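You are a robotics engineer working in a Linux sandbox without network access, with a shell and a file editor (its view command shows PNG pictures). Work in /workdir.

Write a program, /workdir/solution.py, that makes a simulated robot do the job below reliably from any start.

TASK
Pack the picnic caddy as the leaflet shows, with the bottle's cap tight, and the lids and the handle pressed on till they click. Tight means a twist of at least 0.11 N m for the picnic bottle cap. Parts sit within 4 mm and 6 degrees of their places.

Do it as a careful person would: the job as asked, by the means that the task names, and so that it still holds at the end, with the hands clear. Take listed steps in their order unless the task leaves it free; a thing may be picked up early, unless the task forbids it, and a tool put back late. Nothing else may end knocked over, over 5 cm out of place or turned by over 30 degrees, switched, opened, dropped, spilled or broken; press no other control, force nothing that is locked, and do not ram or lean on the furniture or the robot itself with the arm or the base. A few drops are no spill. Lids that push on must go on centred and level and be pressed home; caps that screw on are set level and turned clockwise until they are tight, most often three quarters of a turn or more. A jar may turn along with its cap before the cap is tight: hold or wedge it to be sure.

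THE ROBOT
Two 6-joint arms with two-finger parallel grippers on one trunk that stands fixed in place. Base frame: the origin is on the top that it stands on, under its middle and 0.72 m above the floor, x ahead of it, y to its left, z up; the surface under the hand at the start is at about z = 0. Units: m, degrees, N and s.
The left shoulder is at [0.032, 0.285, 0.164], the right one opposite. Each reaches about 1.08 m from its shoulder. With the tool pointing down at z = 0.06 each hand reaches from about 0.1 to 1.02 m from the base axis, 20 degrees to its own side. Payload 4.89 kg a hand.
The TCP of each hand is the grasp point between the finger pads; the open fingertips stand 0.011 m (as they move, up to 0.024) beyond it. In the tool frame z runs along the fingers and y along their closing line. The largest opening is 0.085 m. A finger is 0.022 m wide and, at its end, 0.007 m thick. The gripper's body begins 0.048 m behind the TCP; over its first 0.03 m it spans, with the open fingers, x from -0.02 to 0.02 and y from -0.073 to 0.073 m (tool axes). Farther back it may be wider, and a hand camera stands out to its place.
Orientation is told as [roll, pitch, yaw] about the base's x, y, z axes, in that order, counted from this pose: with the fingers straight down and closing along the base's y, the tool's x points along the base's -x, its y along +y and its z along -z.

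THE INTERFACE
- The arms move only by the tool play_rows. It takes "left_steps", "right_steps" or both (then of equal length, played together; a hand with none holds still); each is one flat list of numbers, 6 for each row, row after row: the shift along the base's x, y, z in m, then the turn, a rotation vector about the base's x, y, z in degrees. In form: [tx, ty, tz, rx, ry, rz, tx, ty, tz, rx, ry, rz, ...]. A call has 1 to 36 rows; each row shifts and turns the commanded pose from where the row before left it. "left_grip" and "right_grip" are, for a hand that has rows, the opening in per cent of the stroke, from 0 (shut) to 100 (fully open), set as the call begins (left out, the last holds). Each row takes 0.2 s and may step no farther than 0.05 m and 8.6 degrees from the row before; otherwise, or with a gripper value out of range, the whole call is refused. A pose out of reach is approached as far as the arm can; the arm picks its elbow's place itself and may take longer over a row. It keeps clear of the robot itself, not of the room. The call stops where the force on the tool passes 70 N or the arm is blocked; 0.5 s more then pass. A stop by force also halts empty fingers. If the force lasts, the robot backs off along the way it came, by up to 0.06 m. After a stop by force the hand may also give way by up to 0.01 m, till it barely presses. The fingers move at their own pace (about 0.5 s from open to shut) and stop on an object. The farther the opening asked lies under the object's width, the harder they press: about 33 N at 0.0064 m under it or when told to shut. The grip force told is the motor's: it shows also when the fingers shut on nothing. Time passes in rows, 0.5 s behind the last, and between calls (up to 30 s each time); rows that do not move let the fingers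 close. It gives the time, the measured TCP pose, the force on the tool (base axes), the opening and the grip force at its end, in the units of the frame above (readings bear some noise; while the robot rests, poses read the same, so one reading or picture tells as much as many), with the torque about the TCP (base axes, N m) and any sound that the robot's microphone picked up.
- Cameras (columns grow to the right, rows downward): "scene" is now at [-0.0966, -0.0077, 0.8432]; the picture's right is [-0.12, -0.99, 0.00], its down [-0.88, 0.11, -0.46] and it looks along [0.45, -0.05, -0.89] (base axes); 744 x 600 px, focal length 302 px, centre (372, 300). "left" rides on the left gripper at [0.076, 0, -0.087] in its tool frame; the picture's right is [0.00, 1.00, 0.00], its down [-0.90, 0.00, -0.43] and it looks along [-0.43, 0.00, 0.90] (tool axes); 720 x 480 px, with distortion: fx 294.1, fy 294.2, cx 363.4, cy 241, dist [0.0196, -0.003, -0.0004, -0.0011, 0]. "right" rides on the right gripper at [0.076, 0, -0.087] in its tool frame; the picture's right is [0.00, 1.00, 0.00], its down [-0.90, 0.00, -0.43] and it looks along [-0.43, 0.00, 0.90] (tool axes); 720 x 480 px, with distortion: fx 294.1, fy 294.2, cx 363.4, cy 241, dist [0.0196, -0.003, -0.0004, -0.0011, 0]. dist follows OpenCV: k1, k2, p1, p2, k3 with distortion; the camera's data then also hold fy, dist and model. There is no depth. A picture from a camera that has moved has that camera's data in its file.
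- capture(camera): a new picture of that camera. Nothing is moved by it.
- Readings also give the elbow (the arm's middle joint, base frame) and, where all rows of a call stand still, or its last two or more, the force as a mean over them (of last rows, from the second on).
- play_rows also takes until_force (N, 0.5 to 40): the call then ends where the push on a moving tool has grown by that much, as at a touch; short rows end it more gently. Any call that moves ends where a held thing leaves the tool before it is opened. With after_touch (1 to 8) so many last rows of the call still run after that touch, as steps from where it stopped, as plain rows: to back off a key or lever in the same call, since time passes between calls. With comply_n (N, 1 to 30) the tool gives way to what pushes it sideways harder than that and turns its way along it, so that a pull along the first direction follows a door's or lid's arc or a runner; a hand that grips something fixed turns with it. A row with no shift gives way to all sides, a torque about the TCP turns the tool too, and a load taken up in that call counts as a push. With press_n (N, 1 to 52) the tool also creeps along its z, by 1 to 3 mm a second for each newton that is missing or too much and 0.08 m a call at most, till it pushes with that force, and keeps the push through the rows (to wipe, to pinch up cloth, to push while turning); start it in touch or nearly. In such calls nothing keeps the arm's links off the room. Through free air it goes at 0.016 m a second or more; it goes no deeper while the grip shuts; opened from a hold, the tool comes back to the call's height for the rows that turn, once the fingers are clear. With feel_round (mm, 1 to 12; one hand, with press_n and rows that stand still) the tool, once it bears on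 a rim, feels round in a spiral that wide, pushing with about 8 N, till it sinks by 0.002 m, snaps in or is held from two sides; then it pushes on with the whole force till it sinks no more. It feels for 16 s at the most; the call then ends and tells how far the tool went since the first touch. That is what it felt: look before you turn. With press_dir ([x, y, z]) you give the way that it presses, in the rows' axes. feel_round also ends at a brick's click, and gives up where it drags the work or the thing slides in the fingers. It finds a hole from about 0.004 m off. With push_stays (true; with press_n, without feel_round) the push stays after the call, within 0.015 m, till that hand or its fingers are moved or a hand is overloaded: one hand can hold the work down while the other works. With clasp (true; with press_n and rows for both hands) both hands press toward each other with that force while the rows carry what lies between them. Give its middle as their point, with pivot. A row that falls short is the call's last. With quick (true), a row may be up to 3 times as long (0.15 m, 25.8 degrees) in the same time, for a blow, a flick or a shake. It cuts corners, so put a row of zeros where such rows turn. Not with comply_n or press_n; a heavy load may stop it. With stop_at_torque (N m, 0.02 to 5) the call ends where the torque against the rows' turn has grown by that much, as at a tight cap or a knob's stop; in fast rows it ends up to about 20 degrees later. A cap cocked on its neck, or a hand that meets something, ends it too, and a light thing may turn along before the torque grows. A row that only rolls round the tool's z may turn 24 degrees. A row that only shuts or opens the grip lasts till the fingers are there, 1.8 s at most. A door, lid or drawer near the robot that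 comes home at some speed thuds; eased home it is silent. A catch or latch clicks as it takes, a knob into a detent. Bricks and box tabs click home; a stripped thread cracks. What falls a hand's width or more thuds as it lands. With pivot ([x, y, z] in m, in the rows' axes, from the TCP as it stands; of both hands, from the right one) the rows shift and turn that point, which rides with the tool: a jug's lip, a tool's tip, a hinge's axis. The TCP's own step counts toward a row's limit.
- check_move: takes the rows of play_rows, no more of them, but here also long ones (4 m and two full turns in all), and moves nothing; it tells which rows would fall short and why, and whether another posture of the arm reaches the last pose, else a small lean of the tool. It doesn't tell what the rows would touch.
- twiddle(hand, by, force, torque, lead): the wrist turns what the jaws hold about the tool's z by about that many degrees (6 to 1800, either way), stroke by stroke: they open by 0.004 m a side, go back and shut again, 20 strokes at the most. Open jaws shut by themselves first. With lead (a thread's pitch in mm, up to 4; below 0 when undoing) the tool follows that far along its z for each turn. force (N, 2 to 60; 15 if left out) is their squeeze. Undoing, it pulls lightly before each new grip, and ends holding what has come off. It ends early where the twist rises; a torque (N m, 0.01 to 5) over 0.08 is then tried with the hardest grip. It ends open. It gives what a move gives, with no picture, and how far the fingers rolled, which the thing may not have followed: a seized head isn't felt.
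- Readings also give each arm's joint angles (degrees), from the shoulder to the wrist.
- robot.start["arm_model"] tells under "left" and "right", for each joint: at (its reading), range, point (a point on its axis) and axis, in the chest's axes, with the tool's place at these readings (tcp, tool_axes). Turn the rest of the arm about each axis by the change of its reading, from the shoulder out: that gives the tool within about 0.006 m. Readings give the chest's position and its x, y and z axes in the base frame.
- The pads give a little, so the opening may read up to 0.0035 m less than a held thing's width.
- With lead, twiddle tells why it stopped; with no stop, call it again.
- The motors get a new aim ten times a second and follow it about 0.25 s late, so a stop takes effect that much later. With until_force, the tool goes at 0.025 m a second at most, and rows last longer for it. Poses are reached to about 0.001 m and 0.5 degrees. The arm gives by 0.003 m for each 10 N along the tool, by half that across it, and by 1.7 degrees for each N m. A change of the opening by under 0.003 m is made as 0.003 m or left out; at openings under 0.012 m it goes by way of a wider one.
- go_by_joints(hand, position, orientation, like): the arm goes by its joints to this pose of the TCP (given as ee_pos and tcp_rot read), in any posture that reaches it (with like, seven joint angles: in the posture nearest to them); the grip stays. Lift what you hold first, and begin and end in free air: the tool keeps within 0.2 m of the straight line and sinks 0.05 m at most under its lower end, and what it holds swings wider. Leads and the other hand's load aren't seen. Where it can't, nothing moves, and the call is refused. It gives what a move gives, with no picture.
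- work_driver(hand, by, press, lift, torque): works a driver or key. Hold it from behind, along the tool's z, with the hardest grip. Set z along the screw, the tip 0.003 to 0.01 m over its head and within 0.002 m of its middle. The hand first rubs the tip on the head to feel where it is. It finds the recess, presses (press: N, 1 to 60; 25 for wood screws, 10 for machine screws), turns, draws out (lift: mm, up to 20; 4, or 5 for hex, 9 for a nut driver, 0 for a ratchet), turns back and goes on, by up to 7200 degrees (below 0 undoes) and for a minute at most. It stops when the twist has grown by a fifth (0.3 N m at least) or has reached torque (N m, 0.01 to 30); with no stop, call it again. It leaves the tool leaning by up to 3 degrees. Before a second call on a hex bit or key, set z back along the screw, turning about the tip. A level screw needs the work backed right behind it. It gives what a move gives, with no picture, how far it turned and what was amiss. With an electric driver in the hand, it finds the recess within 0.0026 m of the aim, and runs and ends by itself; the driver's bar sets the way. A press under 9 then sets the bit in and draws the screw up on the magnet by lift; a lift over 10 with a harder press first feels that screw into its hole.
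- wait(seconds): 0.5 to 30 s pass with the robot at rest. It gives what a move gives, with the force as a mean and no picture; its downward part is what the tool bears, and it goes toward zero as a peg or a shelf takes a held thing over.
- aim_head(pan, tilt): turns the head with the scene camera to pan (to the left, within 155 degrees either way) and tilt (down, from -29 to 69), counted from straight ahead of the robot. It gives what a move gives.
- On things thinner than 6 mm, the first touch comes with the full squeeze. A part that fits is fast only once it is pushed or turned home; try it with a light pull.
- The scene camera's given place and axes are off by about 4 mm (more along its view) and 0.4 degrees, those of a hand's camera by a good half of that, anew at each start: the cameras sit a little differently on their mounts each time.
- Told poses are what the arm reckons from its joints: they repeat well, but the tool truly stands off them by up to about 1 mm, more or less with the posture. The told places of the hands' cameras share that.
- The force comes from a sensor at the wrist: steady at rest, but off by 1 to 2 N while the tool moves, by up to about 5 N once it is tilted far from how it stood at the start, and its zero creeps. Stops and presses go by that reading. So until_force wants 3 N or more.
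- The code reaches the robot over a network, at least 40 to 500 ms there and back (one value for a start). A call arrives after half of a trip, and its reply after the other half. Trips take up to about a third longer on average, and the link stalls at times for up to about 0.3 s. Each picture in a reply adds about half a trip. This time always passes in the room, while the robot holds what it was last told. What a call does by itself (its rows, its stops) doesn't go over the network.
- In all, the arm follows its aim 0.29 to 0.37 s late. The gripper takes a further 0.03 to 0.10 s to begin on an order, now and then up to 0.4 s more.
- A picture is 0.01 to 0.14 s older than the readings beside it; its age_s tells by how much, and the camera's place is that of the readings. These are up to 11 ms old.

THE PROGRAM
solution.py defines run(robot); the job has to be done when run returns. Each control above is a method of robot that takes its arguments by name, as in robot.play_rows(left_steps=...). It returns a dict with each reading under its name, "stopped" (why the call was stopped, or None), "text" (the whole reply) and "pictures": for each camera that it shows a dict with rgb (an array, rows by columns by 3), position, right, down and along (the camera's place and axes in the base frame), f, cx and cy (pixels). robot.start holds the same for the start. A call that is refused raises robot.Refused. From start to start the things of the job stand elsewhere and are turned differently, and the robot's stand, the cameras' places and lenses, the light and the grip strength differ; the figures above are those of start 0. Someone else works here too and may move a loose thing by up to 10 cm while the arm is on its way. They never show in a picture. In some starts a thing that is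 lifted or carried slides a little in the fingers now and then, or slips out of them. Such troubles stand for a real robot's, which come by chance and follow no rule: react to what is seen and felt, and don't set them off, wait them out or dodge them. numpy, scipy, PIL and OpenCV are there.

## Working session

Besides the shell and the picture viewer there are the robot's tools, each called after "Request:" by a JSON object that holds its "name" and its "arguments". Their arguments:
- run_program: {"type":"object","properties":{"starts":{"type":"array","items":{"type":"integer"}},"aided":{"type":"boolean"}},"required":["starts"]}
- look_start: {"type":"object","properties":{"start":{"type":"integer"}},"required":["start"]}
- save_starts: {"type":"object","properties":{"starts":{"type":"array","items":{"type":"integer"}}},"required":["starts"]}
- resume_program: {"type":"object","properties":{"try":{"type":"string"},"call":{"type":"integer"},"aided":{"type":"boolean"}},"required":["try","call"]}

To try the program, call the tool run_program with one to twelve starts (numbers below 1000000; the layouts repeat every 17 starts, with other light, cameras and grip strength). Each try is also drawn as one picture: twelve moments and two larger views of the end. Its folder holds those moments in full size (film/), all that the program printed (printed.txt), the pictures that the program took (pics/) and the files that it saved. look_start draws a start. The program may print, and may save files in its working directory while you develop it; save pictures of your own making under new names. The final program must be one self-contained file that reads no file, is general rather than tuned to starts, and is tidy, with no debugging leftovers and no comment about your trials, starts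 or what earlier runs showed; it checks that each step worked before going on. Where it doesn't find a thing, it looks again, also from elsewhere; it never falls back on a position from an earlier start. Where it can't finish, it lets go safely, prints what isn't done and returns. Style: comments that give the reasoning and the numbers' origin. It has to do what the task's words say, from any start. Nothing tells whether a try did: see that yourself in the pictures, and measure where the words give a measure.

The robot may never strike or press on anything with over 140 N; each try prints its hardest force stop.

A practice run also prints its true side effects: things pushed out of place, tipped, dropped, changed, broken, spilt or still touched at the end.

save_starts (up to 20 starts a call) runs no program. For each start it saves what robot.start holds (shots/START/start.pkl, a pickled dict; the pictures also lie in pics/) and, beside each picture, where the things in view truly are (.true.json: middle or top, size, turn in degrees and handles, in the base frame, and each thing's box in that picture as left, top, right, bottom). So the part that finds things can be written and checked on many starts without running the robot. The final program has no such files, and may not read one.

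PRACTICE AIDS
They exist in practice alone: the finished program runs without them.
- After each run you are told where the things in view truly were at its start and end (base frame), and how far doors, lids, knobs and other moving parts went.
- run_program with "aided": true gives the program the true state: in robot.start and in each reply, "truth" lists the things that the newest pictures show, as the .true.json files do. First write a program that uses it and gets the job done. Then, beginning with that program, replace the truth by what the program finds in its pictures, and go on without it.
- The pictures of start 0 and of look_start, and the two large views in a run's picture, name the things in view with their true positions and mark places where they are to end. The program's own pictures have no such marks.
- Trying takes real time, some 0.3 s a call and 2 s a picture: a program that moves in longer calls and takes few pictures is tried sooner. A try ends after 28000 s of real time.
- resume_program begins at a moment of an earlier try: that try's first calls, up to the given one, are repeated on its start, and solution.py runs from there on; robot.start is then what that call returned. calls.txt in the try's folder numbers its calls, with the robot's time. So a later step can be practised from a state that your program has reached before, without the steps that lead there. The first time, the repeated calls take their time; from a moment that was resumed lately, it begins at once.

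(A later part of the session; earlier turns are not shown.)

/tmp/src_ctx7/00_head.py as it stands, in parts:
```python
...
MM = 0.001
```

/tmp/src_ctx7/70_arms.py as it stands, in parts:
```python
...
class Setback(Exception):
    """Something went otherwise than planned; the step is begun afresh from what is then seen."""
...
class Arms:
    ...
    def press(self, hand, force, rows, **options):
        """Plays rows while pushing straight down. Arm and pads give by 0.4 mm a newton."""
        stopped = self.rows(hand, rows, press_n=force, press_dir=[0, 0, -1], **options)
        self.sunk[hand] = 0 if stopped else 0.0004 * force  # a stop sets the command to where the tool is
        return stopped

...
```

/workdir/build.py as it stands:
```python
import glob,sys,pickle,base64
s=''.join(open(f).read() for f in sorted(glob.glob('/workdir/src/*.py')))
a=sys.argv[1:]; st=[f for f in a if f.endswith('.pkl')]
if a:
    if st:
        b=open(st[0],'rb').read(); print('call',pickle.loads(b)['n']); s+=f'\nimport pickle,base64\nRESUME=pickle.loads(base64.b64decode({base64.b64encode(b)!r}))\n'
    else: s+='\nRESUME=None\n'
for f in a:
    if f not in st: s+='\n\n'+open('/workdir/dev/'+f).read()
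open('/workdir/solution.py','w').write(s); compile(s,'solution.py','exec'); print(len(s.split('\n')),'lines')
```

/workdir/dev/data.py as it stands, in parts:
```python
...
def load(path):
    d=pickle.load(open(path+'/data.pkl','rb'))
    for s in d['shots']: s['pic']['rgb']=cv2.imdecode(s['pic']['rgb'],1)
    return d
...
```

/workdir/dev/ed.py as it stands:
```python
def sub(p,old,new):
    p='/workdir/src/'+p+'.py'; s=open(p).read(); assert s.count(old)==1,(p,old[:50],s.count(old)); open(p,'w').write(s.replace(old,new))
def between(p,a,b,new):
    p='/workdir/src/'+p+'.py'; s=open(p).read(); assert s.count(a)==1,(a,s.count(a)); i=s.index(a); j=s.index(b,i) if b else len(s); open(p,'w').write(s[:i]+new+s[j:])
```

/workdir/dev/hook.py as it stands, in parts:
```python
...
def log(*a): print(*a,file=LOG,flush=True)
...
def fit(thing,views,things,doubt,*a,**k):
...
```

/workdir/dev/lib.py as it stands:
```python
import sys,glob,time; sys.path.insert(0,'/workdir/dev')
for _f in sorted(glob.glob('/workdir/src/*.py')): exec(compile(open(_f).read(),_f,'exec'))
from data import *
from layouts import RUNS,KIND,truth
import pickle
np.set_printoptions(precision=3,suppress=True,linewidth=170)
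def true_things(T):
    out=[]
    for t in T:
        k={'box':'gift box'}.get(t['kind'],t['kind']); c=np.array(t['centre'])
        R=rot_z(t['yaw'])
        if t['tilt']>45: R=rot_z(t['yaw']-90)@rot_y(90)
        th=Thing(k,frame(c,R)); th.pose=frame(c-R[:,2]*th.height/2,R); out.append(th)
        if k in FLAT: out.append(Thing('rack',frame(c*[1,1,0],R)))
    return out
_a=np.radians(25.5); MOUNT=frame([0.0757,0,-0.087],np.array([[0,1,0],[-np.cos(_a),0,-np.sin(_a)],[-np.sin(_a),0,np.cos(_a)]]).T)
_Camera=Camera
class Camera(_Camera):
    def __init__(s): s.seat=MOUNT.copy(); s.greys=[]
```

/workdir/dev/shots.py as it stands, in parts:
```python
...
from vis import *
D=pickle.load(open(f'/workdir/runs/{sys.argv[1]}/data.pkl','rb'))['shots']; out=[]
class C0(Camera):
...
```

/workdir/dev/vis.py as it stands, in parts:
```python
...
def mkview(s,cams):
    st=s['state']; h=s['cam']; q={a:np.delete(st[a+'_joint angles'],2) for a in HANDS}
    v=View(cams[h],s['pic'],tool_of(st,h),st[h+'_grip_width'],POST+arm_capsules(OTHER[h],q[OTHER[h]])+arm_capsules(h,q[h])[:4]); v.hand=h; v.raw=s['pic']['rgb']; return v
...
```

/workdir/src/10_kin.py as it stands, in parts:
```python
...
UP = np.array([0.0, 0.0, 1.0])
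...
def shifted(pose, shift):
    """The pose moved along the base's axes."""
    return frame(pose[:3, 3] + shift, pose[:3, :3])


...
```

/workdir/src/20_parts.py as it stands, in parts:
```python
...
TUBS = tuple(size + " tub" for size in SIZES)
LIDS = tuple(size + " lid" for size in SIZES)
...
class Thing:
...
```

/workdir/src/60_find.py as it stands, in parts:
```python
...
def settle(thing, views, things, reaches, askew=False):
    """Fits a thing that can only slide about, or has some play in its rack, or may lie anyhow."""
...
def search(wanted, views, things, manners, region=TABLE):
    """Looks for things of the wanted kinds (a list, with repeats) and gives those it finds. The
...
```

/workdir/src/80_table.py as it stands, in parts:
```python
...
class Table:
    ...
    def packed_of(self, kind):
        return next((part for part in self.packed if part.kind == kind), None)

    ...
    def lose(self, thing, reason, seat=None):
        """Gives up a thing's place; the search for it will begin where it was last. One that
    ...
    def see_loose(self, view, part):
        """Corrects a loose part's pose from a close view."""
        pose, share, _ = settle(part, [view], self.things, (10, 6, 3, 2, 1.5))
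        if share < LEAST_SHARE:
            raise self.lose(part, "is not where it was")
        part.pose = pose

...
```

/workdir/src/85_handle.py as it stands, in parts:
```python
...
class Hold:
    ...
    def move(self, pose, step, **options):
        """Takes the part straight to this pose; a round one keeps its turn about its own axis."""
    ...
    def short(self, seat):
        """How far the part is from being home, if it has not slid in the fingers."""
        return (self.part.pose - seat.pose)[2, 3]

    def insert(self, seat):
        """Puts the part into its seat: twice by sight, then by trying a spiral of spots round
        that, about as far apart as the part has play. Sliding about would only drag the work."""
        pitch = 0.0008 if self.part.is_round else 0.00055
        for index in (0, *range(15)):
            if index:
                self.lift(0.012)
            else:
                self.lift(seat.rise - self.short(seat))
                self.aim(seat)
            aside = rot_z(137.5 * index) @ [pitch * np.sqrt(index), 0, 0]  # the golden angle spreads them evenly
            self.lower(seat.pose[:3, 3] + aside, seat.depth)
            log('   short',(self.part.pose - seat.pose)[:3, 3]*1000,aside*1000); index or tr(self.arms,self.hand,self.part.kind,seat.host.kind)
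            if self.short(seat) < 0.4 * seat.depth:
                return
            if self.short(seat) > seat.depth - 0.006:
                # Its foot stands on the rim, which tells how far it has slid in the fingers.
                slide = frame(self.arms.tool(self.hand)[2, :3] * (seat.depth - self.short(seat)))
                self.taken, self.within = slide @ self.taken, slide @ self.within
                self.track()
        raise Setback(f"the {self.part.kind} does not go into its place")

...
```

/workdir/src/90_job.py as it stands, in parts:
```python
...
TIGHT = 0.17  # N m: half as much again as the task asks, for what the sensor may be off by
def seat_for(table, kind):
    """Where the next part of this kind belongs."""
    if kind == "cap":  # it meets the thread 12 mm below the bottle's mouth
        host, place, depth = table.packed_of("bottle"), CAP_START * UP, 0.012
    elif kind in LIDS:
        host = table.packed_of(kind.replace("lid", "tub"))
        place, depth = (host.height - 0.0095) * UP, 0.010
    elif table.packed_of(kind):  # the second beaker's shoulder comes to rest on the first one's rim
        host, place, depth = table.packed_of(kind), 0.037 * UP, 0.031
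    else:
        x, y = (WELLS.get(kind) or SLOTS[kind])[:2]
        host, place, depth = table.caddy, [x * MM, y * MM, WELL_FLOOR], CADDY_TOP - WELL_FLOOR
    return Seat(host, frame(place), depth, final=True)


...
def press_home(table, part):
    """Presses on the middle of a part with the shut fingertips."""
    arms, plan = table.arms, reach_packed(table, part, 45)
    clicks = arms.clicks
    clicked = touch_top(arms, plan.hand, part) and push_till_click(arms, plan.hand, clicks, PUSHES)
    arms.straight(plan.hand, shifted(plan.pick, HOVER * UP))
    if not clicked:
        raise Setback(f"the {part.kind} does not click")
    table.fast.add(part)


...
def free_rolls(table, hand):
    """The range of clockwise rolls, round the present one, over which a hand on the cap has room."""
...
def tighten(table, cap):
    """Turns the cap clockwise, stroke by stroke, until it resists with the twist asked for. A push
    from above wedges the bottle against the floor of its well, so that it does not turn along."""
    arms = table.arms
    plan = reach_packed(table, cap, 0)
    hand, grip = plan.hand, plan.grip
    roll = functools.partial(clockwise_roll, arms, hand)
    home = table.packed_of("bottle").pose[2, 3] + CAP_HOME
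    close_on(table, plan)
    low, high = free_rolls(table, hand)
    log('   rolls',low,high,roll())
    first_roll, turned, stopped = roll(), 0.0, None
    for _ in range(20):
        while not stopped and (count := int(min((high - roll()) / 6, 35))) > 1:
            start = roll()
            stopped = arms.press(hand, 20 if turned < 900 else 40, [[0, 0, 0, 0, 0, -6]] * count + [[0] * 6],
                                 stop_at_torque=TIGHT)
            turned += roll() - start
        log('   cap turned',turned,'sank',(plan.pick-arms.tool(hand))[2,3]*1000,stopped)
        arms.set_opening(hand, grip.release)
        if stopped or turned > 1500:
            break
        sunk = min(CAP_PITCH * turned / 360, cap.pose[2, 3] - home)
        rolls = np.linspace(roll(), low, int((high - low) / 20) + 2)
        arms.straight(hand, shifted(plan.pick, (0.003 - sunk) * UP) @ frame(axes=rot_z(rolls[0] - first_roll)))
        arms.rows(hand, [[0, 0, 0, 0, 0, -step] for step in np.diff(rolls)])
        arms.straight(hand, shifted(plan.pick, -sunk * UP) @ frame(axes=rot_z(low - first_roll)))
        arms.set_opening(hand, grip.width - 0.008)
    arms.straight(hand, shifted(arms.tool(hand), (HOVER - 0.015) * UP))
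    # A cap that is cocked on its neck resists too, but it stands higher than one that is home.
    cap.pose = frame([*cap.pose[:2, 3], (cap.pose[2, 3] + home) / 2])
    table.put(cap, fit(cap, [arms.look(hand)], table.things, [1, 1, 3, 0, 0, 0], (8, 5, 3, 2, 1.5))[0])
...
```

View /tmp/a.png

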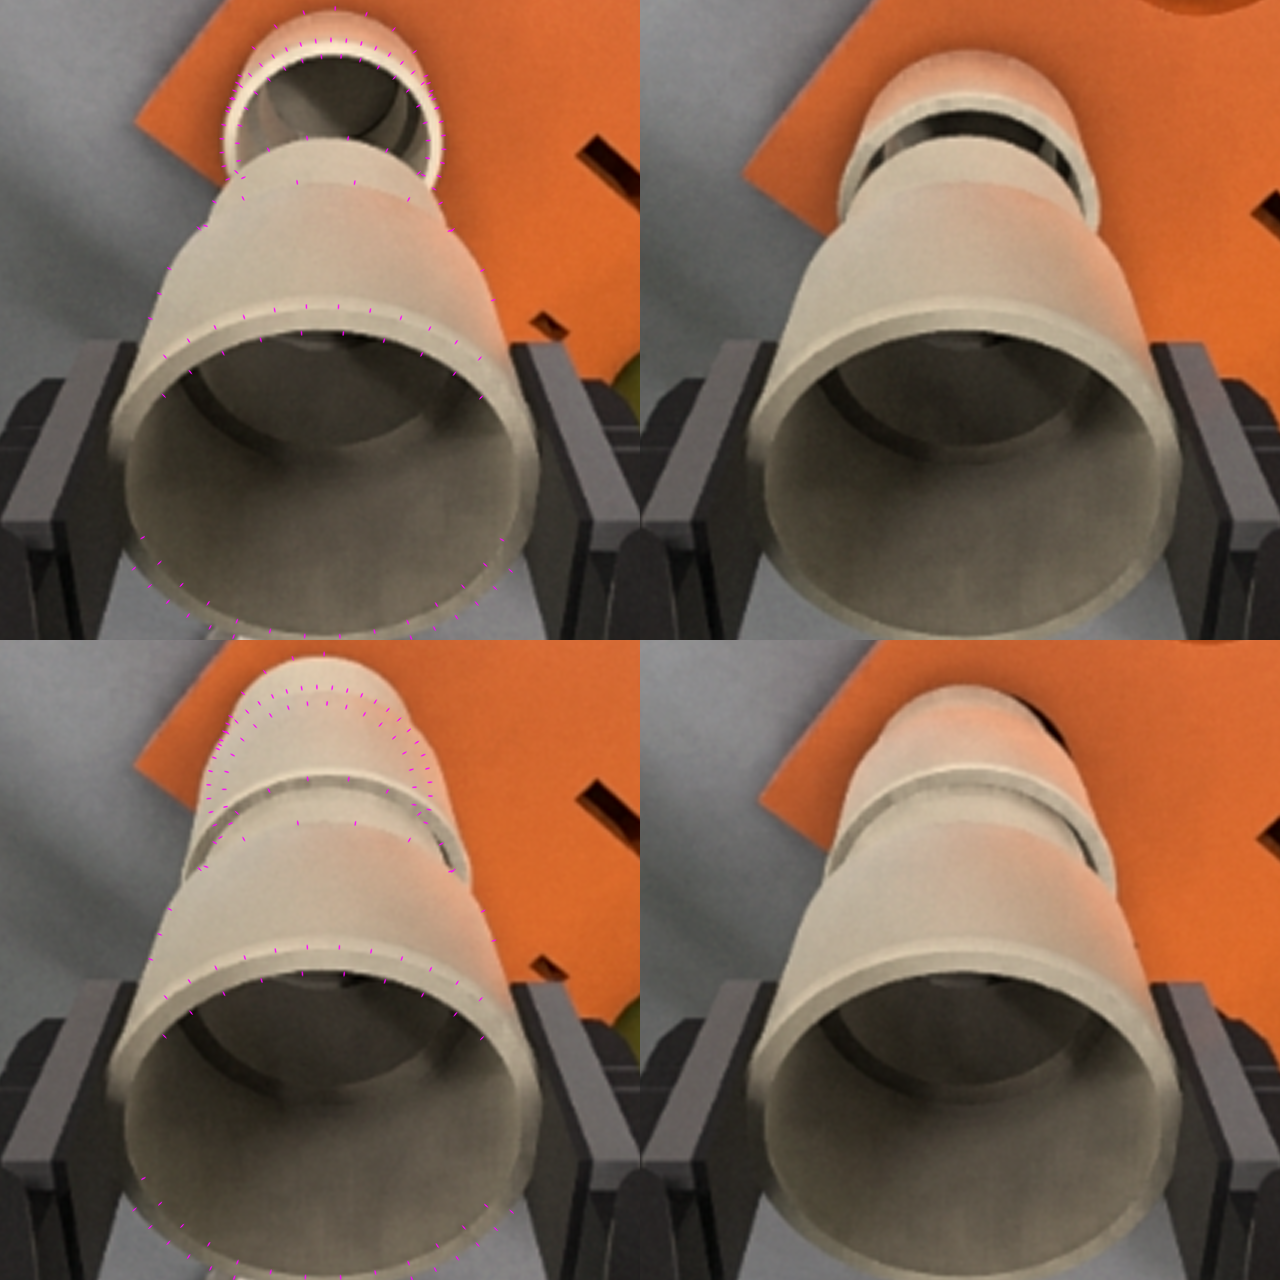

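```bash
cd /workdir && for r in 019 020 021 022 023 024 026 027; do ./sm $r 2>/dev/null; done | tr ';' '\n' | grep -E " z([3-9]|[12][0-9]|3[0-9])" | cut -c1-150 | head -40; sed -n '/== tighten/,/== pack the beaker/p' runs/027_start76/log.txt | grep -v "^     off" | cut -c1-250 | head -50
```

```text
spoon <r0> z30 z0
fork <r0> z30 z30 FEEL z0
small lid <l0> z10 z10 FEEL (snap@10) z0
medium lid <l0> z10 z10 FEEL (snap@10) z0
handle <r10> z3 (snap@25)
cap <r0> z13 z12 FEEL z12 z12 FEEL z12 z12 FEEL z0
handle <r10> z29 z30 FEEL z29 z29 FEEL z29 z29 FEEL z29 !!the handle does not go into its place
handle z29 z30 FEEL z29 z29 FEEL z29 z30 FEEL z29 !!the handle does not go into its place
handle z29 z29 FEEL z29 z31 FEEL z29 z28 FEEL z29 !!the handle does not go into its place
handle z36 z30 FEEL z29 z24 FEEL z29 z29 FEEL z29 !!the handle does not go into its place
small lid <l15> z9 z10 z10 z10 z10 z1 (snap, hardest press of base, trunk or arm so far@25)
medium lid <l0> z10 z1 (snap, hardest press of base, trunk or arm so far@35)
large lid <r15> z14 z10 z1 (snap, hardest press of base, trunk or arm so far@15)
bottle <r45> LEANT LEANT LEANT z4
small lid <l15> z10 z2 (snap, hardest press of base, trunk or arm so far@25)
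medium lid <r0> z10 z10 z10 z10 z10 z2 (snap@25)
large lid <r0> z10 z9 z10 z3 (snap@25)
handle <r10> z3 (snap@25)
handle <l10> z3 (snap@25)
medium lid <r0> z10 z10 z10 z10 z2 (snap@25)
handle <r10> z3 (snap@15)
medium tub <l0> z25 z0
bottle <r60> z4
small tub <r0> z28 z2
beaker <r0> z5
bottle <r0> z6
beaker <r0> z23 z30 z31 z31 z31 z32 z32 z29 z31 z37 z32 z31 z31 z31 z30 z31 !!the beaker does not go into its place
fork <r0> z30 z0
small lid <l0> z10 z10 z10 z1 (snap@25)
medium lid <r15> z10 z1 (snap@25)
== tighten the cap
#143 t=287 play_ r n=2 {'right_grip': 100.0} p=[ 358.7 -150.3  243.3] F=[ 0.1  0.4 -0.6] T=[-0.07  0.01 -0.01] w=84.8/0   
   plan right lean 0 cost 2.77
#145 t=290 play_ r n=8  p=[ 358.9 -149.2  242.5] F=[ 0.  -0.2 -0.9] T=[ 0.03 -0.01  0.  ] w=84.8/0   
#146 capture right shot42
     fit caddy d=[ 0.15 -0.05  0.11] r=[0.   0.   0.05] share=0.95 n=236 
     fit cap d=[-0.03 -0.19 -0.08] r=[ 0.01 -0.03 -0.  ] share=0.93 n=60 
#147 t=291 play_ r n=3  p=[ 359.1 -148.3  227.8] F=[ 0.2  0.  -0.4] T=[0.01 0.03 0.02] w=84.8/0   
#148 capture right shot43
     fit caddy d=[-0.06  0.13  0.01] r=[0.   0.   0.01] share=0.95 n=233 
     fit cap d=[-0.01 -0.04 -0.09] r=[ 0.02 -0.03  0.  ] share=0.93 n=60 
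#149 t=294 play_ r n=10 {'until_force': 6, 'right_grip': 74.118} p=[ 359.2 -149.   187.8] F=[ 0.2  0.  -0.6] T=[0.   0.04 0.01] w=62.8/0   
#150 t=296 play_ r n=2 {'right_grip': 38.824} p=[ 359.2 -149.   188.2] F=[-0.4 -0.1  1.4] T=[0.02 0.03 0.01] w=40.4/22   
   rolls -165.0 165.0 -17.5
#151 t=303 play_ r n=31 {'press_n': 20, 'press_dir': [0, 0, -1], 'stop_at_torque': 0.17} p=[ 360.  -148.8  186. ] F=[-2.  -0.3 19.3] T=[-0.03 -0.08  0.03] w=40.4/22   
   cap turned 180.2 sank 1.5552393930181874 None
#152 t=305 play_ r n=2 {'right_grip': 62.353} p=[ 360.  -148.9  186.1] F=[-0.2 -0.1 -0.5] T=[ 0.01 -0.04  0.  ] w=52.8/0   
#153 t=306 play_ r n=2  p=[ 358.9 -149.5  188.1] F=[-0.1 -0.2 -0.6] T=[0.03 0.   0.01] w=52.8/0   
#154 t=311 play_ r n=17  p=[ 358.9 -149.4  188.5] F=[-0.1 -0.1 -0.1] T=[ 0.02 -0.01  0.  ] w=52.8/0   
#155 t=312 play_ r n=2  p=[ 359.  -148.7  185.7] F=[ 0.3  0.  -0.7] T=[0.   0.04 0.01] w=52.8/0   
#156 t=313 play_ r n=2 {'right_grip': 38.824} p=[ 358.9 -148.7  185.9] F=[-0.1 -0.4  0.3] T=[0.03 0.02 0.  ] w=40.8/22   
#157 t=321 play_ r n=36 {'press_n': 20, 'press_dir': [0, 0, -1], 'stop_at_torque': 0.17} p=[ 360.2 -148.3  183.9] F=[-0.7 -3.  18.9] T=[-0.06  0.03  0.03] w=40.8/22   
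#158 t=326 play_ r n=20 {'press_n': 20, 'press_dir': [0, 0, -1], 'stop_at_torque': 0.17} p=[ 359.5 -148.1  182.7] F=[-2.6 -2.6 19.2] T=[-0.12 -0.03  0.03] w=40.8/22   
   cap turned 504.2 sank 4.855239393018184 None
#159 t=328 play_ r n=2 {'right_grip': 62.353} p=[ 359.5 -148.2  182.9] F=[-0.3  0.1 -0.7] T=[-0.02 -0.04  0.01] w=52.8/0   
#160 t=329 play_ r n=2  p=[ 358.5 -149.   186.1] F=[-0.2  0.4 -0.8] T=[-0.05 -0.02  0.  ] w=52.8/0   
#161 t=334 play_ r n=17  p=[ 359.  -149.   185.6] F=[-0.4 -0.2 -0.4] T=[ 0.03 -0.06  0.01] w=52.8/0   
#162 t=335 play_ r n=2  p=[ 358.8 -148.9  183.2] F=[-0.3  0.2 -0.8] T=[-0.04 -0.04  0.01] w=52.8/0   
#163 t=337 play_ r n=2 {'right_grip': 38.824} p=[ 358.7 -148.8  183.4] F=[-0.8  0.1 -0.7] T=[-0.02 -0.08  0.01] w=40.4/18   
#164 t=345 play_ r n=36 {'press_n': 20, 'press_dir': [0, 0, -1], 'stop_at_torque': 0.17} p=[ 359.7 -148.7  175.7] F=[-1.3 -0.2 18.9] T=[-0.11 -0.01  0.1 ] w=40.4/19   
#165 t=352 play_ r n=21 {'press_n': 20, 'press_dir': [0, 0, -1], 'stop_at_torque': 0.17} p=[ 359.9 -148.5  167.5] F=[-2.7  0.5 19.2] T=[0.08 0.11 0.09] w=40.8/19   
   cap turned 834.1 sank 20.055239393018176 None
#166 t=354 play_ r n=2 {'right_grip': 62.353} p=[ 359.9 -148.4  167.7] F=[-0.3  0.4 -0.5] T=[-0.05 -0.04  0.01] w=52.8/0   
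#167 t=356 play_ r n=3  p=[ 358.5 -149.4  184.3] F=[ 0.4  0.6 -0.9] T=[-0.08  0.07 -0.01] w=52.8/0   
#168 t=360 play_ r n=17  p=[ 358.6 -149.2  184. ] F=[-0.2  0.2 -0.7] T=[-0.03 -0.01  0.  ] w=52.8/0   
#169 t=361 play_ r n=2  p=[ 359.  -148.9  182. ] F=[-0.4  0.4 -0.4] T=[-0.06 -0.05  0.02] w=52.8/0   
#170 t=363 play_ r n=2 {'right_grip': 38.824} p=[ 359.  -148.9  182.1] F=[-0.1  0.4  0. ] T=[-0.07 -0.01  0.01] w=40.8/22   
#171 t=364 play_ r n=36 {'press_n': 20, 'press_dir': [0, 0, -1], 'stop_at_torque': 0.17} p=[ 360.3 -148.8  181.9] F=[-0.2 -0.5  0.6] T=[-0.11 -0.05 -0.02] w=40.8/22 STOP stopped in row 4 (right hand): the torque grew by the amount  
   cap turned 845.2 sank 5.65523939301818 stopped in row 4 (right hand): the torque grew by the amount asked; the commanded pose is now the measured one
#172 t=366 play_ r n=2 {'right_grip': 62.353} p=[ 360.3 -148.8  181.8] F=[-0.1  0.3 -0.8] T=[-0.04  0.    0.  ] w=52.8/0   
#173 t=367 play_ r n=5  p=[ 360.1 -148.9  221.8] F=[ 0.   0.3 -1.3] T=[-0.04  0.   -0.01] w=52.8/0   
#174 capture right shot44
     fit cap d=[-1.06 -0.21 -4.2 ] r=[0. 0. 0.] share=0.82 n=60 
   cap over home -1.3189297249968368
== pack the beaker
```

```bash
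cd /workdir && sed -n '/== pack the medium tub/,/== pack the large tub/p' runs/027_start77/log.txt | grep "fit\|SETB\|plan" | cut -c1-150 | head -20;  sed -n '/== pack the small lid/,/== pack the large lid/p' runs/027_start77/log.txt | grep "fit\|short\|plan\|foot\|==" | cut -c1-150 | head -70
```

```text
   plan left lean 0 cost 1.37
     fit medium tub d=[-0.07  1.23  0.  ] r=[0. 0. 0.] share=0.43 n=103 
     fit medium tub d=[-0.45 -1.46  0.  ] r=[0. 0. 0.] share=0.77 n=104 
     fit medium tub d=[-0.85  1.27  0.  ] r=[0. 0. 0.] share=0.39 n=103 
     fit medium tub d=[ 0.82 -1.47  0.  ] r=[0. 0. 0.] share=0.76 n=104 
     fit medium tub d=[-0.5   1.44  0.  ] r=[0. 0. 0.] share=0.45 n=103 
SETBACK the medium tub does not keep still
   plan left lean 0 cost 1.37
     fit medium tub d=[ 1.19 -1.26  0.  ] r=[0. 0. 0.] share=0.66 n=104 
     fit medium tub d=[-0.06  0.04  0.  ] r=[0. 0. 0.] share=0.69 n=104 
     fit medium tub d=[-0.3   0.93 -0.01] r=[-0.  0.  0.] share=0.32 n=70 
     fit medium tub d=[-1.65  0.62  2.7 ] r=[-0.    1.69 -0.  ] share=0.39 n=71 
     fit caddy d=[-0.03 -0.04 -0.17] r=[ 0.    0.   -0.05] share=0.79 n=141 
     fit caddy d=[-0.2   0.06 -0.04] r=[0. 0. 0.] share=0.71 n=141 
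     fit caddy d=[0.48 0.03 0.06] r=[0.   0.   0.03] share=0.76 n=167 
     fit medium tub d=[-0.67 -1.73 -0.01] r=[ 0.03 -0.01 -0.  ] share=0.22 n=88 
== pack the small lid
   plan left lean 0 cost 2.14
     fit small lid d=[0.58 0.35 0.  ] r=[0. 0. 0.] share=0.67 n=58 
     fit small lid d=[-0.71 -0.09  0.  ] r=[0. 0. 0.] share=0.67 n=58 
     fit small lid d=[0.45 0.15 0.  ] r=[-0.    0.01  0.  ] share=0.62 n=39 
     fit small lid d=[ 0.62  0.15 -0.16] r=[-0.    0.37 -0.  ] share=0.63 n=39 
     fit caddy d=[ 0.15 -0.53 -0.05] r=[ 0.    0.   -0.15] share=0.59 n=130 
     fit small tub d=[ 0.43 -1.46  0.01] r=[0.02 0.01 0.  ] share=0.25 n=56 
     fit caddy d=[-0.17  0.52  0.1 ] r=[ 0.    0.   -0.01] share=0.68 n=97 
     foot [-0.45 -0.28 17.4 ]
     foot [ 0.45 -0.18 15.7 ]
     foot [ 0.48  0.29 11.7 ]
   short [ 0.18 -0.11  9.9 ] [0. 0. 0.]
     fit small lid d=[0.5  0.06 0.01] r=[-0.    0.01  0.  ] share=0.59 n=39 
     fit small lid d=[ 0.76  0.06 -0.16] r=[-0.    0.64  0.  ] share=0.62 n=39 
     fit caddy d=[-0.08 -0.1  -0.05] r=[ 0.    0.   -0.01] share=0.60 n=131 
     fit small tub d=[ 0.3  -1.35  0.01] r=[ 0.02  0.01 -0.  ] share=0.24 n=56 
     fit caddy d=[ 0.25 -0.19 -0.14] r=[ 0.    0.   -0.04] share=0.67 n=101 
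     foot [-0.65  0.2  19.09]
     foot [-0.05  0.1  14.69]
     foot [-0.35  0.2  11.99]
   short [ 0.05 -0.3  10.19] [0. 0. 0.]
     foot [-0.56 -0.64 18.  ]
     foot [ 0.44  0.46 15.1 ]
     foot [ 0.24  0.36 12.1 ]
   short [ 0.05  0.5  10.  ] [-0.59  0.54  0.  ]
     foot [ 0.15 -0.17 18.5 ]
     foot [-0.05 -0.07 14.7 ]
     foot [ 0.15 -0.07 11.9 ]
   short [ 0.15 -1.6   1.2 ] [ 0.1  -1.13  0.  ]
== pack the medium lid
   plan right lean 15 cost 2.63
     fit medium lid d=[-0.33  0.11  0.  ] r=[0. 0. 0.] share=0.75 n=58 
     fit medium lid d=[-0.2   0.47  0.  ] r=[0. 0. 0.] share=0.75 n=58 
     fit medium lid d=[ 0.15 -0.31  0.  ] r=[ 0.   -0.01  0.  ] share=0.64 n=41 
     fit medium lid d=[-0.15 -0.4   0.5 ] r=[ 0.   -0.16  0.  ] share=0.66 n=42 
     fit caddy d=[0.03 0.25 0.05] r=[0.   0.   0.17] share=0.63 n=125 
     fit medium tub d=[-0.94 -0.02  0.01] r=[ 0.   -0.02  0.  ] share=0.24 n=75 
     fit caddy d=[ 0.08 -0.03  0.06] r=[ 0.    0.   -0.03] share=0.58 n=115 
     foot [-0.54 -0.41 17.55]
     foot [-0.34 -0.51 15.65]
     foot [ 0.36  0.39 11.35]
   short [ 0.34  0.32 10.15] [0. 0. 0.]
     fit medium lid d=[-0.01 -0.16 -0.03] r=[ 0.   -0.02 -0.  ] share=0.66 n=41 
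     fit medium lid d=[-0.24 -0.23  0.36] r=[ 0.   -0.43  0.  ] share=0.64 n=42 
     fit caddy d=[-0.18 -0.06 -0.06] r=[0.   0.   0.12] share=0.65 n=127 
     fit medium tub d=[-0.98  0.03  0.01] r=[ 0.   -0.02  0.  ] share=0.24 n=76 
     fit caddy d=[-0.15  0.06  0.21] r=[ 0.    0.   -0.04] share=0.58 n=115 
     foot [ 0.38  0.2  17.82]
     foot [-0.09  0.23 14.92]
     foot [ 0.11 -0.77 12.22]
   short [ 0.41 -0.67  0.82] [0. 0. 0.]
== pack the large lid
```

```bash
cd /workdir && for d in runs/019* runs/02[0-7]*; do [ -f $d/log.txt ] && echo -n "$(basename $d):$(grep -o 'w=[0-9.]*/[0-9]*' $d/log.txt | cut -d/ -f2 | awk '$1>5' | sort -n | awk '{a[NR]=$1} END {print a[1]"/"a[int(NR/2)]"/"a[NR]}') "; done; echo; cat > dev/t_multi.py <<'E'
# tub fits in the well before a lid: plain and multi-start, against where the lid went on
from vis import *
import re
class C0(Camera):
    def __init__(s): s.greys=[]
def view_of(s):
    s=dict(s); s['pic']=dict(s['pic'],rgb=cv2.imdecode(s['pic']['rgb'],1)); c=C0(); c.seat=s['seat']; return mkview(s,{s['cam']:c})
for run in sys.argv[1:]:
    D=pickle.load(open(run+'/data.pkl','rb'))['shots']; L=open(run+'/log.txt').read()
    for lid in LIDS:
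        m=re.search(r'== pack the '+lid+r'(.*?)(\n==|$)',L,re.S)
        if not m: continue
        shorts=re.findall(r'short \[([^\]]*)\]',m.group(1))
        s=next((s for s in D if s['tag']==lid and any(f['kind']==lid.replace('lid','tub') for f in s.get('fits',[]))),None)
        if s is None or not shorts: continue
        f=[f for f in s['fits'] if f['kind'] in TUBS][0]; v=view_of(s); T=[Thing(*t) for t in s['things'] if t[0]!=f['kind']]
        best=[]
        for off in itertools.product((-1.0,0,1.0),repeat=2):
            t=Thing(f['kind'],shifted(f['before'],np.r_[off,0]*MM)); p,sh,n=fit(t,[v],T,[1.5,1.5,0.3,0.2,0.2,0],(2,1.5,1.5)); best.append((sh,(p-f['before'])[:2,3]*1000))
        sh,d=max(best,key=lambda b:b[0])
        print(run[5:],lid[0],f"plain {((f['after']-f['before'])[:2,3]*1000).round(1)} {f['share']:.2f} multi {d.round(1)} {sh:.2f} | went",np.array(shorts[-1].split(),float)[:2].round(1),'tries',len(shorts))
E
cd dev && OMP_NUM_THREADS=1 python t_multi.py ../runs/02[347]* 2>&1 | sed 's/ns\///; s/  */ /g' | head -50
```

```text
019_start2:30/38/39 019_start3:34/37/38 019_start6:6/31/38 019_start7:7/34/35 020_start0:18/32/33 020_start13:19/27/31 020_start14:40/41/41 020_start7:28/34/35 023_start35:// 023_start38:23/24/37 023_start39:// 023_start42:// 023_start45:// 023_start46:20/27/32 023_start48:// 023_start50:// 024_start52:37/38/39 024_start53:20/32/33 024_start54:21/28/33 024_start64:31/38/39 025_start0:// 026_start18:34//34 026_start22:20/30/37 026_start25:24/27/33 026_start26:23/24/27 027_start69:15/29/30 027_start73:35/38/39 027_start76:18/21/29 027_start77:24/28/32 027_start78:24/30/34 
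Traceback (most recent call last):
 File "/workdir/dev/t_multi.py", line 9, in <module>
 D=pickle.load(open(run+'/data.pkl','rb'))['shots']; L=open(run+'/log.txt').read()
 ~~~~^^^^^^^^^^^^^^^^^^^^^^
FileNotFoundError: [Errno 2] No such file or directory: '../ru023_start35/data.pkl'
```

```bash
cd /workdir/dev && OMP_NUM_THREADS=1 python t_multi.py ../runs/02[047]* ../runs/023_start{38,46} 2>&1 | sed 's/ns\///; s/  */ /g; s/start//' | head -50
```

```text
020_0 s plain [0.1 1.3] 0.28 multi [-0. 1.5] 0.28 | went [-1.6 -0.8] tries 6
020_0 m plain [-0.9 -2.2] 0.37 multi [-1. -2.3] 0.36 | went [-0.2 -0. ] tries 2
020_0 l plain [ 1.8 -0.4] 0.39 multi [ 1.9 -0.4] 0.38 | went [-1.2 0.9] tries 3
020_13 s plain [-0.3 -0.1] 0.35 multi [-0.3 -0.1] 0.36 | went [ 0.1 -0. ] tries 2
020_13 m plain [1. 0.6] 0.29 multi [-0.5 0.1] 0.31 | went [-0.3 -0. ] tries 1
020_13 l plain [-1.3 1.1] 0.16 multi [-0. 2.1] 0.19 | went [0.3 0. ] tries 1
020_7 s plain [ 1.5 -0.8] 0.32 multi [ 1.6 -0.9] 0.36 | went [-0.3 0.8] tries 1
020_7 m plain [0.4 0.7] 0.39 multi [0.7 0.7] 0.40 | went [-1.7 0.7] tries 6
020_7 l plain [-1. 2.8] 0.23 multi [-0.9 1.8] 0.17 | went [ 0.2 -0.7] tries 4
024_53 s plain [-1.1 -0.2] 0.52 multi [-1.2 0.3] 0.51 | went [ 0.4 -0.3] tries 1
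024_53 m plain [-1.9 0. ] 0.41 multi [-0.5 0.5] 0.42 | went [0. 0.1] tries 1
024_53 l plain [-0.2 1.3] 0.22 multi [-0.2 1.5] 0.23 | went [-0. 0.5] tries 1
024_54 s plain [0.6 1. ] 0.32 multi [1. 1.3] 0.32 | went [-0.7 -0. ] tries 1
024_54 m plain [-1.4 1.8] 0.42 multi [-1.6 1.9] 0.42 | went [-0.5 -0.2] tries 1
024_54 l plain [-0.2 2.3] 0.25 multi [-0.1 2.4] 0.28 | went [-0.2 -0.2] tries 1
024_64 s plain [ 1.1 -0.9] 0.33 multi [ 1.1 -1. ] 0.33 | went [0.7 0.4] tries 1
024_64 m plain [1.2 0.4] 0.38 multi [1.3 0.4] 0.42 | went [-0.1 0.5] tries 1
024_64 l plain [-0.5 1.8] 0.20 multi [-0.4 1.9] 0.22 | went [0.1 0.4] tries 1
027_69 s plain [-0.1 -0.5] 0.40 multi [-0.3 -0.6] 0.41 | went [0.8 0.9] tries 1
027_69 m plain [ 1.3 -0.1] 0.32 multi [ 1.6 -0.1] 0.31 | went [0.1 0.6] tries 1
027_69 l plain [ 0.9 -1.4] 0.27 multi [ 1. -1.3] 0.28 | went [0.3 0.3] tries 1
027_76 s plain [ 1.5 -0.6] 0.34 multi [ 1.7 -0.7] 0.34 | went [-0.4 -0.3] tries 1
027_76 m plain [ 1.1 -0.4] 0.29 multi [ 1.3 -0.3] 0.28 | went [-0.3 -0.4] tries 1
027_76 l plain [ 0.5 -1. ] 0.28 multi [ 0.5 -1.1] 0.31 | went [0.3 0.5] tries 1
027_77 s plain [1.5 0.1] 0.25 multi [ 1.1 -1.2] 0.26 | went [ 0.2 -1.6] tries 4
027_77 m plain [-0.2 0.9] 0.24 multi [-0.3 1. ] 0.25 | went [ 0.4 -0.7] tries 2
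027_77 l plain [ 0.5 -2.2] 0.18 multi [ 1.2 -1.6] 0.19 | went [-0.2 -0.6] tries 1
027_78 s plain [1.3 0.9] 0.33 multi [1.3 0.8] 0.36 | went [-0.1 0.4] tries 1
027_78 m plain [1.3 1. ] 0.31 multi [1.4 1.1] 0.34 | went [ 0.1 -0.1] tries 1
027_78 l plain [ 1.7 -0.8] 0.20 multi [ 2. -1.] 0.22 | went [-0.1 -0.2] tries 1
023_38 s plain [-0.4 0.3] 0.28 multi [-0.7 -0.2] 0.29 | went [ 0.1 -0.7] tries 1
023_38 m plain [0.3 0.5] 0.26 multi [0.3 0.5] 0.28 | went [ 0.3 -0.3] tries 1
023_38 l plain [1.4 1.3] 0.25 multi [0.6 0.2] 0.32 | went [0.4 0. ] tries 1
023_46 s plain [-1.4 1.4] 0.23 multi [-1.9 1.6] 0.24 | went [ 1.3 -0.1] tries 1
023_46 m plain [-1.3 -0.5] 0.37 multi [-1.4 -0.6] 0.39 | went [0.8 0.8] tries 5
023_46 l plain [-0.6 1.4] 0.22 multi [-0.8 -0.3] 0.27 | went [ 0.3 -0.1] tries 1
```

```bash
cd /workdir && python - <<'E'
import sys; sys.path.insert(0,'dev')
from ed import *
sub('85_handle','''            log('   short',''','''            if 0.003 < self.short(seat) < seat.depth - 0.006:  # stuck; drawn out, it could take its host along
                log('   stuck',self.short(seat)*1000)
                self.move(shifted(self.part.pose, -seat.depth * UP), 0.002, until_force=12)
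            log('   short',''')
sub('80_table','''        """Corrects a loose part's pose from a close view."""
        pose, share, _ = settle(part, [view], self.things, (10, 6, 3, 2, 1.5))
''','''        """Corrects a loose part's pose from a close view. A wide search can take one edge of a
        rim for the other, so a narrow one competes with it."""
        fits = [settle(part, [view], self.things, reaches) for reaches in ((10, 6, 3, 2, 1.5), (3, 2, 1.5))]
        pose, share, _ = max(fits, key=lambda found: found[1])
''')
sub('90_job','''    if not clicked:
        raise Setback(f"the {part.kind} does not click")
''','''    if not clicked:  # then it is hardly seated as it should be
        raise table.lose(part, "does not click", seat_for(table, part.kind, part))
''')
sub('90_job','''        while not stopped and (count := int(min((high - roll()) / 6, 35))) > 1:
            start = roll()
            stopped = arms.press(hand, 20 if turned < 900 else 40, [[0, 0, 0, 0, 0, -6]] * count + [[0] * 6],
                                 stop_at_torque=TIGHT)
            turned += roll() - start
''','''        start = roll()  # one call to a grip, because its stop counts the twist from where it began
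        rows = [[0, 0, 0, 0, 0, -6]] * int(np.clip((high - start) / 6, 0, 35)) + [[0] * 6]
        stopped = arms.press(hand, 20 if turned < 1000 else 35, rows, stop_at_torque=TIGHT)
        turned += roll() - start
''')
sub('90_job','''    low, high = free_rolls(table, hand)
''','''    low, high = free_rolls(table, hand)
    low = max(low, min(roll(), high - 215))  # a stroke is 210 degrees at most
''')
sub('90_job','''np.linspace(roll(), low, int((high - low) / 20) + 2)''','''np.linspace(roll(), low, int(abs(roll() - low) / 20) + 2)''')
sub('90_job','''seat_for(table, part.kind, part)''','''seat_for(table, part.kind)''')
sub('90_job','''    elif table.packed_of(kind):  # the second''','''    elif kind == "beaker" and table.packed_of(kind):  # the second''')
sub('90_job','''  # the second beaker's shoulder comes to rest on the first one's rim''','''  # the second one's shoulder rests on the first one's rim''')
E
python build.py hook.py drop.py
```

```text
2066 lines
```

Request:
{"name": "run_program", "arguments": {"starts": [11,14,15,16], "aided": true}}

```text
start 11: the program ran to its end; ended at 1170 s after 488 calls; force stops 0; side effects: none; picture: runs/028_start11/film.png
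truly, at the start (base frame, m): picnic caddy middle [0.355, -0.07, 0.018], turned -16.0 degrees; small picnic tub middle [0.388, 0.104, 0.025], turned 157.0 degrees; medium picnic tub middle [0.413, 0.349, 0.03], turned -118.0 degrees; large picnic tub middle [0.092, 0.234, 0.035], turned 32.0 degrees; picnic bottle middle [0.122, 0.024, 0.083], turned -129.0 degrees; picnic beaker middle [0.558, -0.143, 0.034], turned 59.0 degrees; picnic beaker middle [0.362, 0.214, 0.034], turned 111.0 degrees; picnic fork middle [0.232, -0.406, 0.074], turned -90.0 degrees; picnic spoon middle [0.228, -0.354, 0.073], turned -90.0 degrees; small tub lid middle [0.481, 0.193, 0.007], turned 67.0 degrees; medium tub lid middle [0.218, 0.11, 0.007], turned -75.0 degrees; large tub lid middle [0.179, 0.23, 0.007], turned -4.0 degrees; picnic bottle cap middle [0.423, -0.272, 0.011], turned -132.0 degrees; caddy handle middle [0.37, -0.4, 0.108], turned -90.0 degrees; leaflet middle [0.636, 0.225, 0.133], turned -93.0 degrees
truly, at the end (base frame, m): picnic caddy middle [0.355, -0.07, 0.018], turned -16.0 degrees; small picnic tub middle [0.266, -0.09, 0.031], turned -18.0 degrees; medium picnic tub middle [0.343, -0.112, 0.036], turned 26.0 degrees; large picnic tub middle [0.421, -0.134, 0.041], turned 178.0 degrees; picnic bottle middle [0.288, -0.008, 0.089], turned -127.0 degrees; picnic beaker middle [0.443, -0.052, 0.04], turned 86.0 degrees; picnic beaker middle [0.444, -0.052, 0.077], turned -149.0 degrees; picnic fork middle [0.348, -0.014, 0.075], turned -16.0 degrees; picnic spoon middle [0.389, -0.029, 0.074], turned -16.0 degrees; small tub lid middle [0.311, -0.073, 0.043], turned 91.0 degrees; medium tub lid middle [0.218, 0.11, 0.007], turned -75.0 degrees;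 large tub lid middle [0.179, 0.23, 0.007], turned -4.0 degrees; picnic bottle cap middle [0.288, -0.008, 0.165], turned -154.0 degrees; caddy handle middle [0.37, -0.4, 0.108], turned -90.0 degrees
Setback: the beaker has slipped out of the fingers.
Setback: the spoon has slipped out of the fingers.
Setback: the large tub has slipped out of the fingers.
Setback: the small lid has slipped out of the fingers.
Setback: there is no way to take the small lid.
Setback: there is no way to take the small lid.
Setback: there is no way to take the small lid.
Setback: there is no way to take the small lid.
Setback: there is no way to take the small lid.
Setback: there is no way to take the small lid.
Not done: pack the small lid, press the small lid home, pack the medium lid, press the medium lid home, pack the large lid, press the large lid home, pack the handle, press the handle home.
calls 488 shots 123 sim 1169s real 970s

start 14: the program ran to its end; ended at 700 s after 304 calls; force stops 0; side effects: none; picture: runs/028_start14/film.png
truly, at the start (base frame, m): picnic caddy middle [0.324, -0.241, 0.018], turned 160.0 degrees; small picnic tub middle [0.452, 0.019, 0.025], turned 70.0 degrees; medium picnic tub middle [0.1, 0.111, 0.03], turned 165.0 degrees; large picnic tub middle [0.186, 0.301, 0.035], turned -143.0 degrees; picnic bottle middle [0.583, -0.413, 0.083], turned -139.0 degrees; picnic beaker middle [0.539, -0.223, 0.034], turned 137.0 degrees; picnic beaker middle [0.322, 0.207, 0.034], turned 6.0 degrees; small tub lid middle [0.282, -0.054, 0.007], turned 178.0 degrees; medium tub lid middle [0.492, 0.225, 0.007], turned -52.0 degrees; large tub lid middle [0.063, -0.09, 0.007], turned -169.0 degrees; picnic bottle cap middle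 [0.237, -0.615, 0.011], turned 18.0 degrees; picnic gift box middle [0.71, -0.7, 0.105], turned -86.0 degrees; leaflet middle [0.679, 0.087, 0.133], turned -91.0 degrees
truly, at the end (base frame, m): picnic caddy middle [0.324, -0.241, 0.018], turned 160.0 degrees; small picnic tub middle [0.452, 0.019, 0.025], turned 70.0 degrees; medium picnic tub middle [0.1, 0.111, 0.03], turned 165.0 degrees; large picnic tub middle [0.186, 0.301, 0.035], turned -143.0 degrees; picnic bottle middle [0.386, -0.306, 0.089], turned -113.0 degrees; picnic beaker middle [0.236, -0.252, 0.077], turned 97.0 degrees; picnic beaker middle [0.236, -0.252, 0.04], turned -10.0 degrees; picnic fork middle [0.284, -0.556, 0.073], turned -90.0 degrees; picnic spoon middle [0.22, -0.472, 0.003], turned 141.0 degrees; small tub lid middle [0.282, -0.054, 0.007], turned 178.0 degrees; medium tub lid middle [0.492, 0.225, 0.007], turned -52.0 degrees; large tub lid middle [0.063, -0.09, 0.007], turned -169.0 degrees; picnic bottle cap middle [0.386, -0.306, 0.165], turned 22.0 degrees; caddy handle middle [0.42, -0.55, 0.108], turned -90.0 degrees
Setback: the cap is not where it was.
Setback: the cap is not where it was.
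Setback: the cap is not where it was.
Setback: the beaker is not where it was.
Setback: the beaker has slipped out of the fingers.
Setback: the spoon has slipped out of the fingers.
Setback: there is no way to take the spoon.
Setback: there is no way to take the spoon.
Setback: there is no way to take the spoon.
Setback: there is no way to take the spoon.
Setback: there is no way to take the spoon.
Setback: there is no way to take the spoon.
Not done: pack the spoon, pack the fork, pack the small tub, pack the medium tub, pack the large tub, pack the small lid, press the small lid home, pack the medium lid, press the medium lid home, pack the large lid, press the large lid home, pack the handle, press the handle home.
calls 304 shots 82 sim 700s real 606s

start 15: the program ran to its end; ended at 578 s after 312 calls; force stops 0; side effects: none; picture: runs/028_start15/film.png
truly, at the start (base frame, m): picnic caddy middle [0.289, -0.136, 0.018], turned 130.0 degrees; small picnic tub middle [0.539, 0.343, 0.025], turned -175.0 degrees; medium picnic tub middle [0.401, 0.171, 0.03], turned 78.0 degrees; large picnic tub middle [0.328, 0.285, 0.035], turned 73.0 degrees; picnic bottle middle [0.506, -0.055, 0.083], turned 129.0 degrees; picnic beaker middle [0.509, -0.165, 0.034], turned -69.0 degrees; picnic beaker middle [0.42, 0.071, 0.034], turned -176.0 degrees; picnic fork middle [0.282, -0.406, 0.074], turned -90.0 degrees; picnic spoon middle [0.278, -0.354, 0.073], turned -90.0 degrees; small tub lid middle [0.243, 0.208, 0.007], turned 174.0 degrees; medium tub lid middle [0.177, 0.095, 0.007], turned -136.0 degrees; large tub lid middle [0.234, 0.442, 0.007], turned 142.0 degrees; picnic bottle cap middle [0.35, -0.497, 0.011], turned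 -112.0 degrees; caddy handle middle [0.42, -0.4, 0.108], turned -90.0 degrees; leaflet middle [0.685, 0.234, 0.133], turned -89.0 degrees; picnic gift box middle [0.71, -0.55, 0.105], turned -86.0 degrees
truly, at the end (base frame, m): picnic caddy middle [0.289, -0.136, 0.018], turned 130.0 degrees; small picnic tub middle [0.539, 0.343, 0.025], turned -175.0 degrees; medium picnic tub middle [0.401, 0.171, 0.03], turned 78.0 degrees; large picnic tub middle [0.328, 0.285, 0.035], turned 73.0 degrees; picnic bottle middle [0.311, -0.223, 0.089], turned 91.0 degrees; picnic beaker middle [0.205, -0.1, 0.04], turned 0.0 degrees; picnic beaker middle [0.205, -0.1, 0.077], turned -136.0 degrees; picnic fork middle [0.282, -0.406, 0.074], turned -90.0 degrees; picnic spoon middle [0.198, -0.311, 0.003], turned -65.0 degrees; small tub lid middle [0.243, 0.208, 0.007], turned 174.0 degrees; medium tub lid middle [0.177, 0.095, 0.007], turned -136.0 degrees; picnic bottle cap middle [0.311, -0.223, 0.165], turned -60.0 degrees; caddy handle middle [0.42, -0.4, 0.108], turned -90.0 degrees
Setback: the beaker has slipped out of the fingers.
Setback: the spoon has slipped out of the fingers.
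Setback: the spoon has slipped out of the fingers.
Setback: there is no way to carry the spoon to its place.
Setback: there is no way to carry the spoon to its place.
Setback: there is no way to carry the spoon to its place.
Setback: there is no way to carry the spoon to its place.
Setback: there is no way to carry the spoon to its place.
Not done: pack the spoon, pack the fork, pack the small tub, pack the medium tub, pack the large tub, pack the small lid, press the small lid home, pack the medium lid, press the medium lid home, pack the large lid, press the large lid home, pack the handle, press the handle home.
calls 312 shots 75 sim 578s real 527s

start 16: the program ran to its end; ended at 1248 s after 720 calls; force stops 0; side effects: none; picture: runs/028_start16/film.png
truly, at the start (base frame, m): picnic caddy middle [0.281, -0.241, 0.018], turned 146.0 degrees; small picnic tub middle [0.257, 0.168, 0.025], turned -84.0 degrees; medium picnic tub middle [0.331, 0.37, 0.03], turned 125.0 degrees; large picnic tub middle [0.426, -0.053, 0.035], turned 156.0 degrees; picnic bottle middle [0.519, -0.23, 0.083], turned 143.0 degrees; picnic beaker middle [0.187, -0.05, 0.034], turned -113.0 degrees; picnic beaker middle [0.222, 0.251, 0.034], turned 76.0 degrees; small tub lid middle [0.35, 0.16, 0.007], turned 180.0 degrees; medium tub lid middle [0.437, 0.177, 0.007], turned -91.0 degrees; large tub lid middle [0.256, 0.068, 0.007], turned -53.0 degrees; picnic bottle cap middle [0.443, -0.491, 0.011], turned -56.0 degrees; caddy handle middle [0.37, -0.45, 0.108], turned -90.0 degrees; leaflet middle [0.648, 0.132, 0.133], turned -87.0 degrees; picnic gift box middle [0.66, -0.6, 0.105], turned -86.0 degrees
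truly, at the end (base frame, m): picnic caddy middle [0.281, -0.241, 0.018], turned 146.0 degrees; small picnic tub middle [0.257, 0.168, 0.025], turned -84.0 degrees; medium picnic tub middle [0.331, 0.37, 0.03], turned 125.0 degrees; large picnic tub middle [0.426, -0.053, 0.035], turned 156.0 degrees; picnic bottle middle [0.326, -0.319, 0.089], turned 96.0 degrees; picnic beaker middle [0.192, -0.229, 0.04], turned -84.0 degrees; picnic beaker middle [0.193, -0.229, 0.077], turned 102.0 degrees; picnic fork middle [0.232, -0.456, 0.074], turned -90.0 degrees; picnic spoon middle [0.277, -0.247, 0.074], turned -34.0 degrees; small tub lid middle [0.35, 0.16, 0.007], turned 180.0 degrees; medium tub lid middle [0.437, 0.177, 0.007], turned -91.0 degrees; large tub lid middle [0.256, 0.068, 0.007], turned -53.0 degrees; picnic bottle cap middle [0.326, -0.319, 0.165], turned -16.0 degrees; caddy handle middle [0.37, -0.45, 0.108], turned -90.0 degrees
Setback: the beaker has slipped out of the fingers.
Setback: the spoon has slipped out of the fingers.
Setback: the spoon is not where it was.
Setback: cannot find the spoon.
Setback: cannot find the spoon.
Setback: cannot find the spoon.
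Setback: cannot find the spoon.
Setback: the spoon is not where it was.
Not done: pack the spoon, pack the fork, pack the small tub, pack the medium tub, pack the large tub, pack the small lid, press the small lid home, pack the medium lid, press the medium lid home, pack the large lid, press the large lid home, pack the handle, press the handle home.
calls 720 shots 222 sim 1248s real 1009s
```

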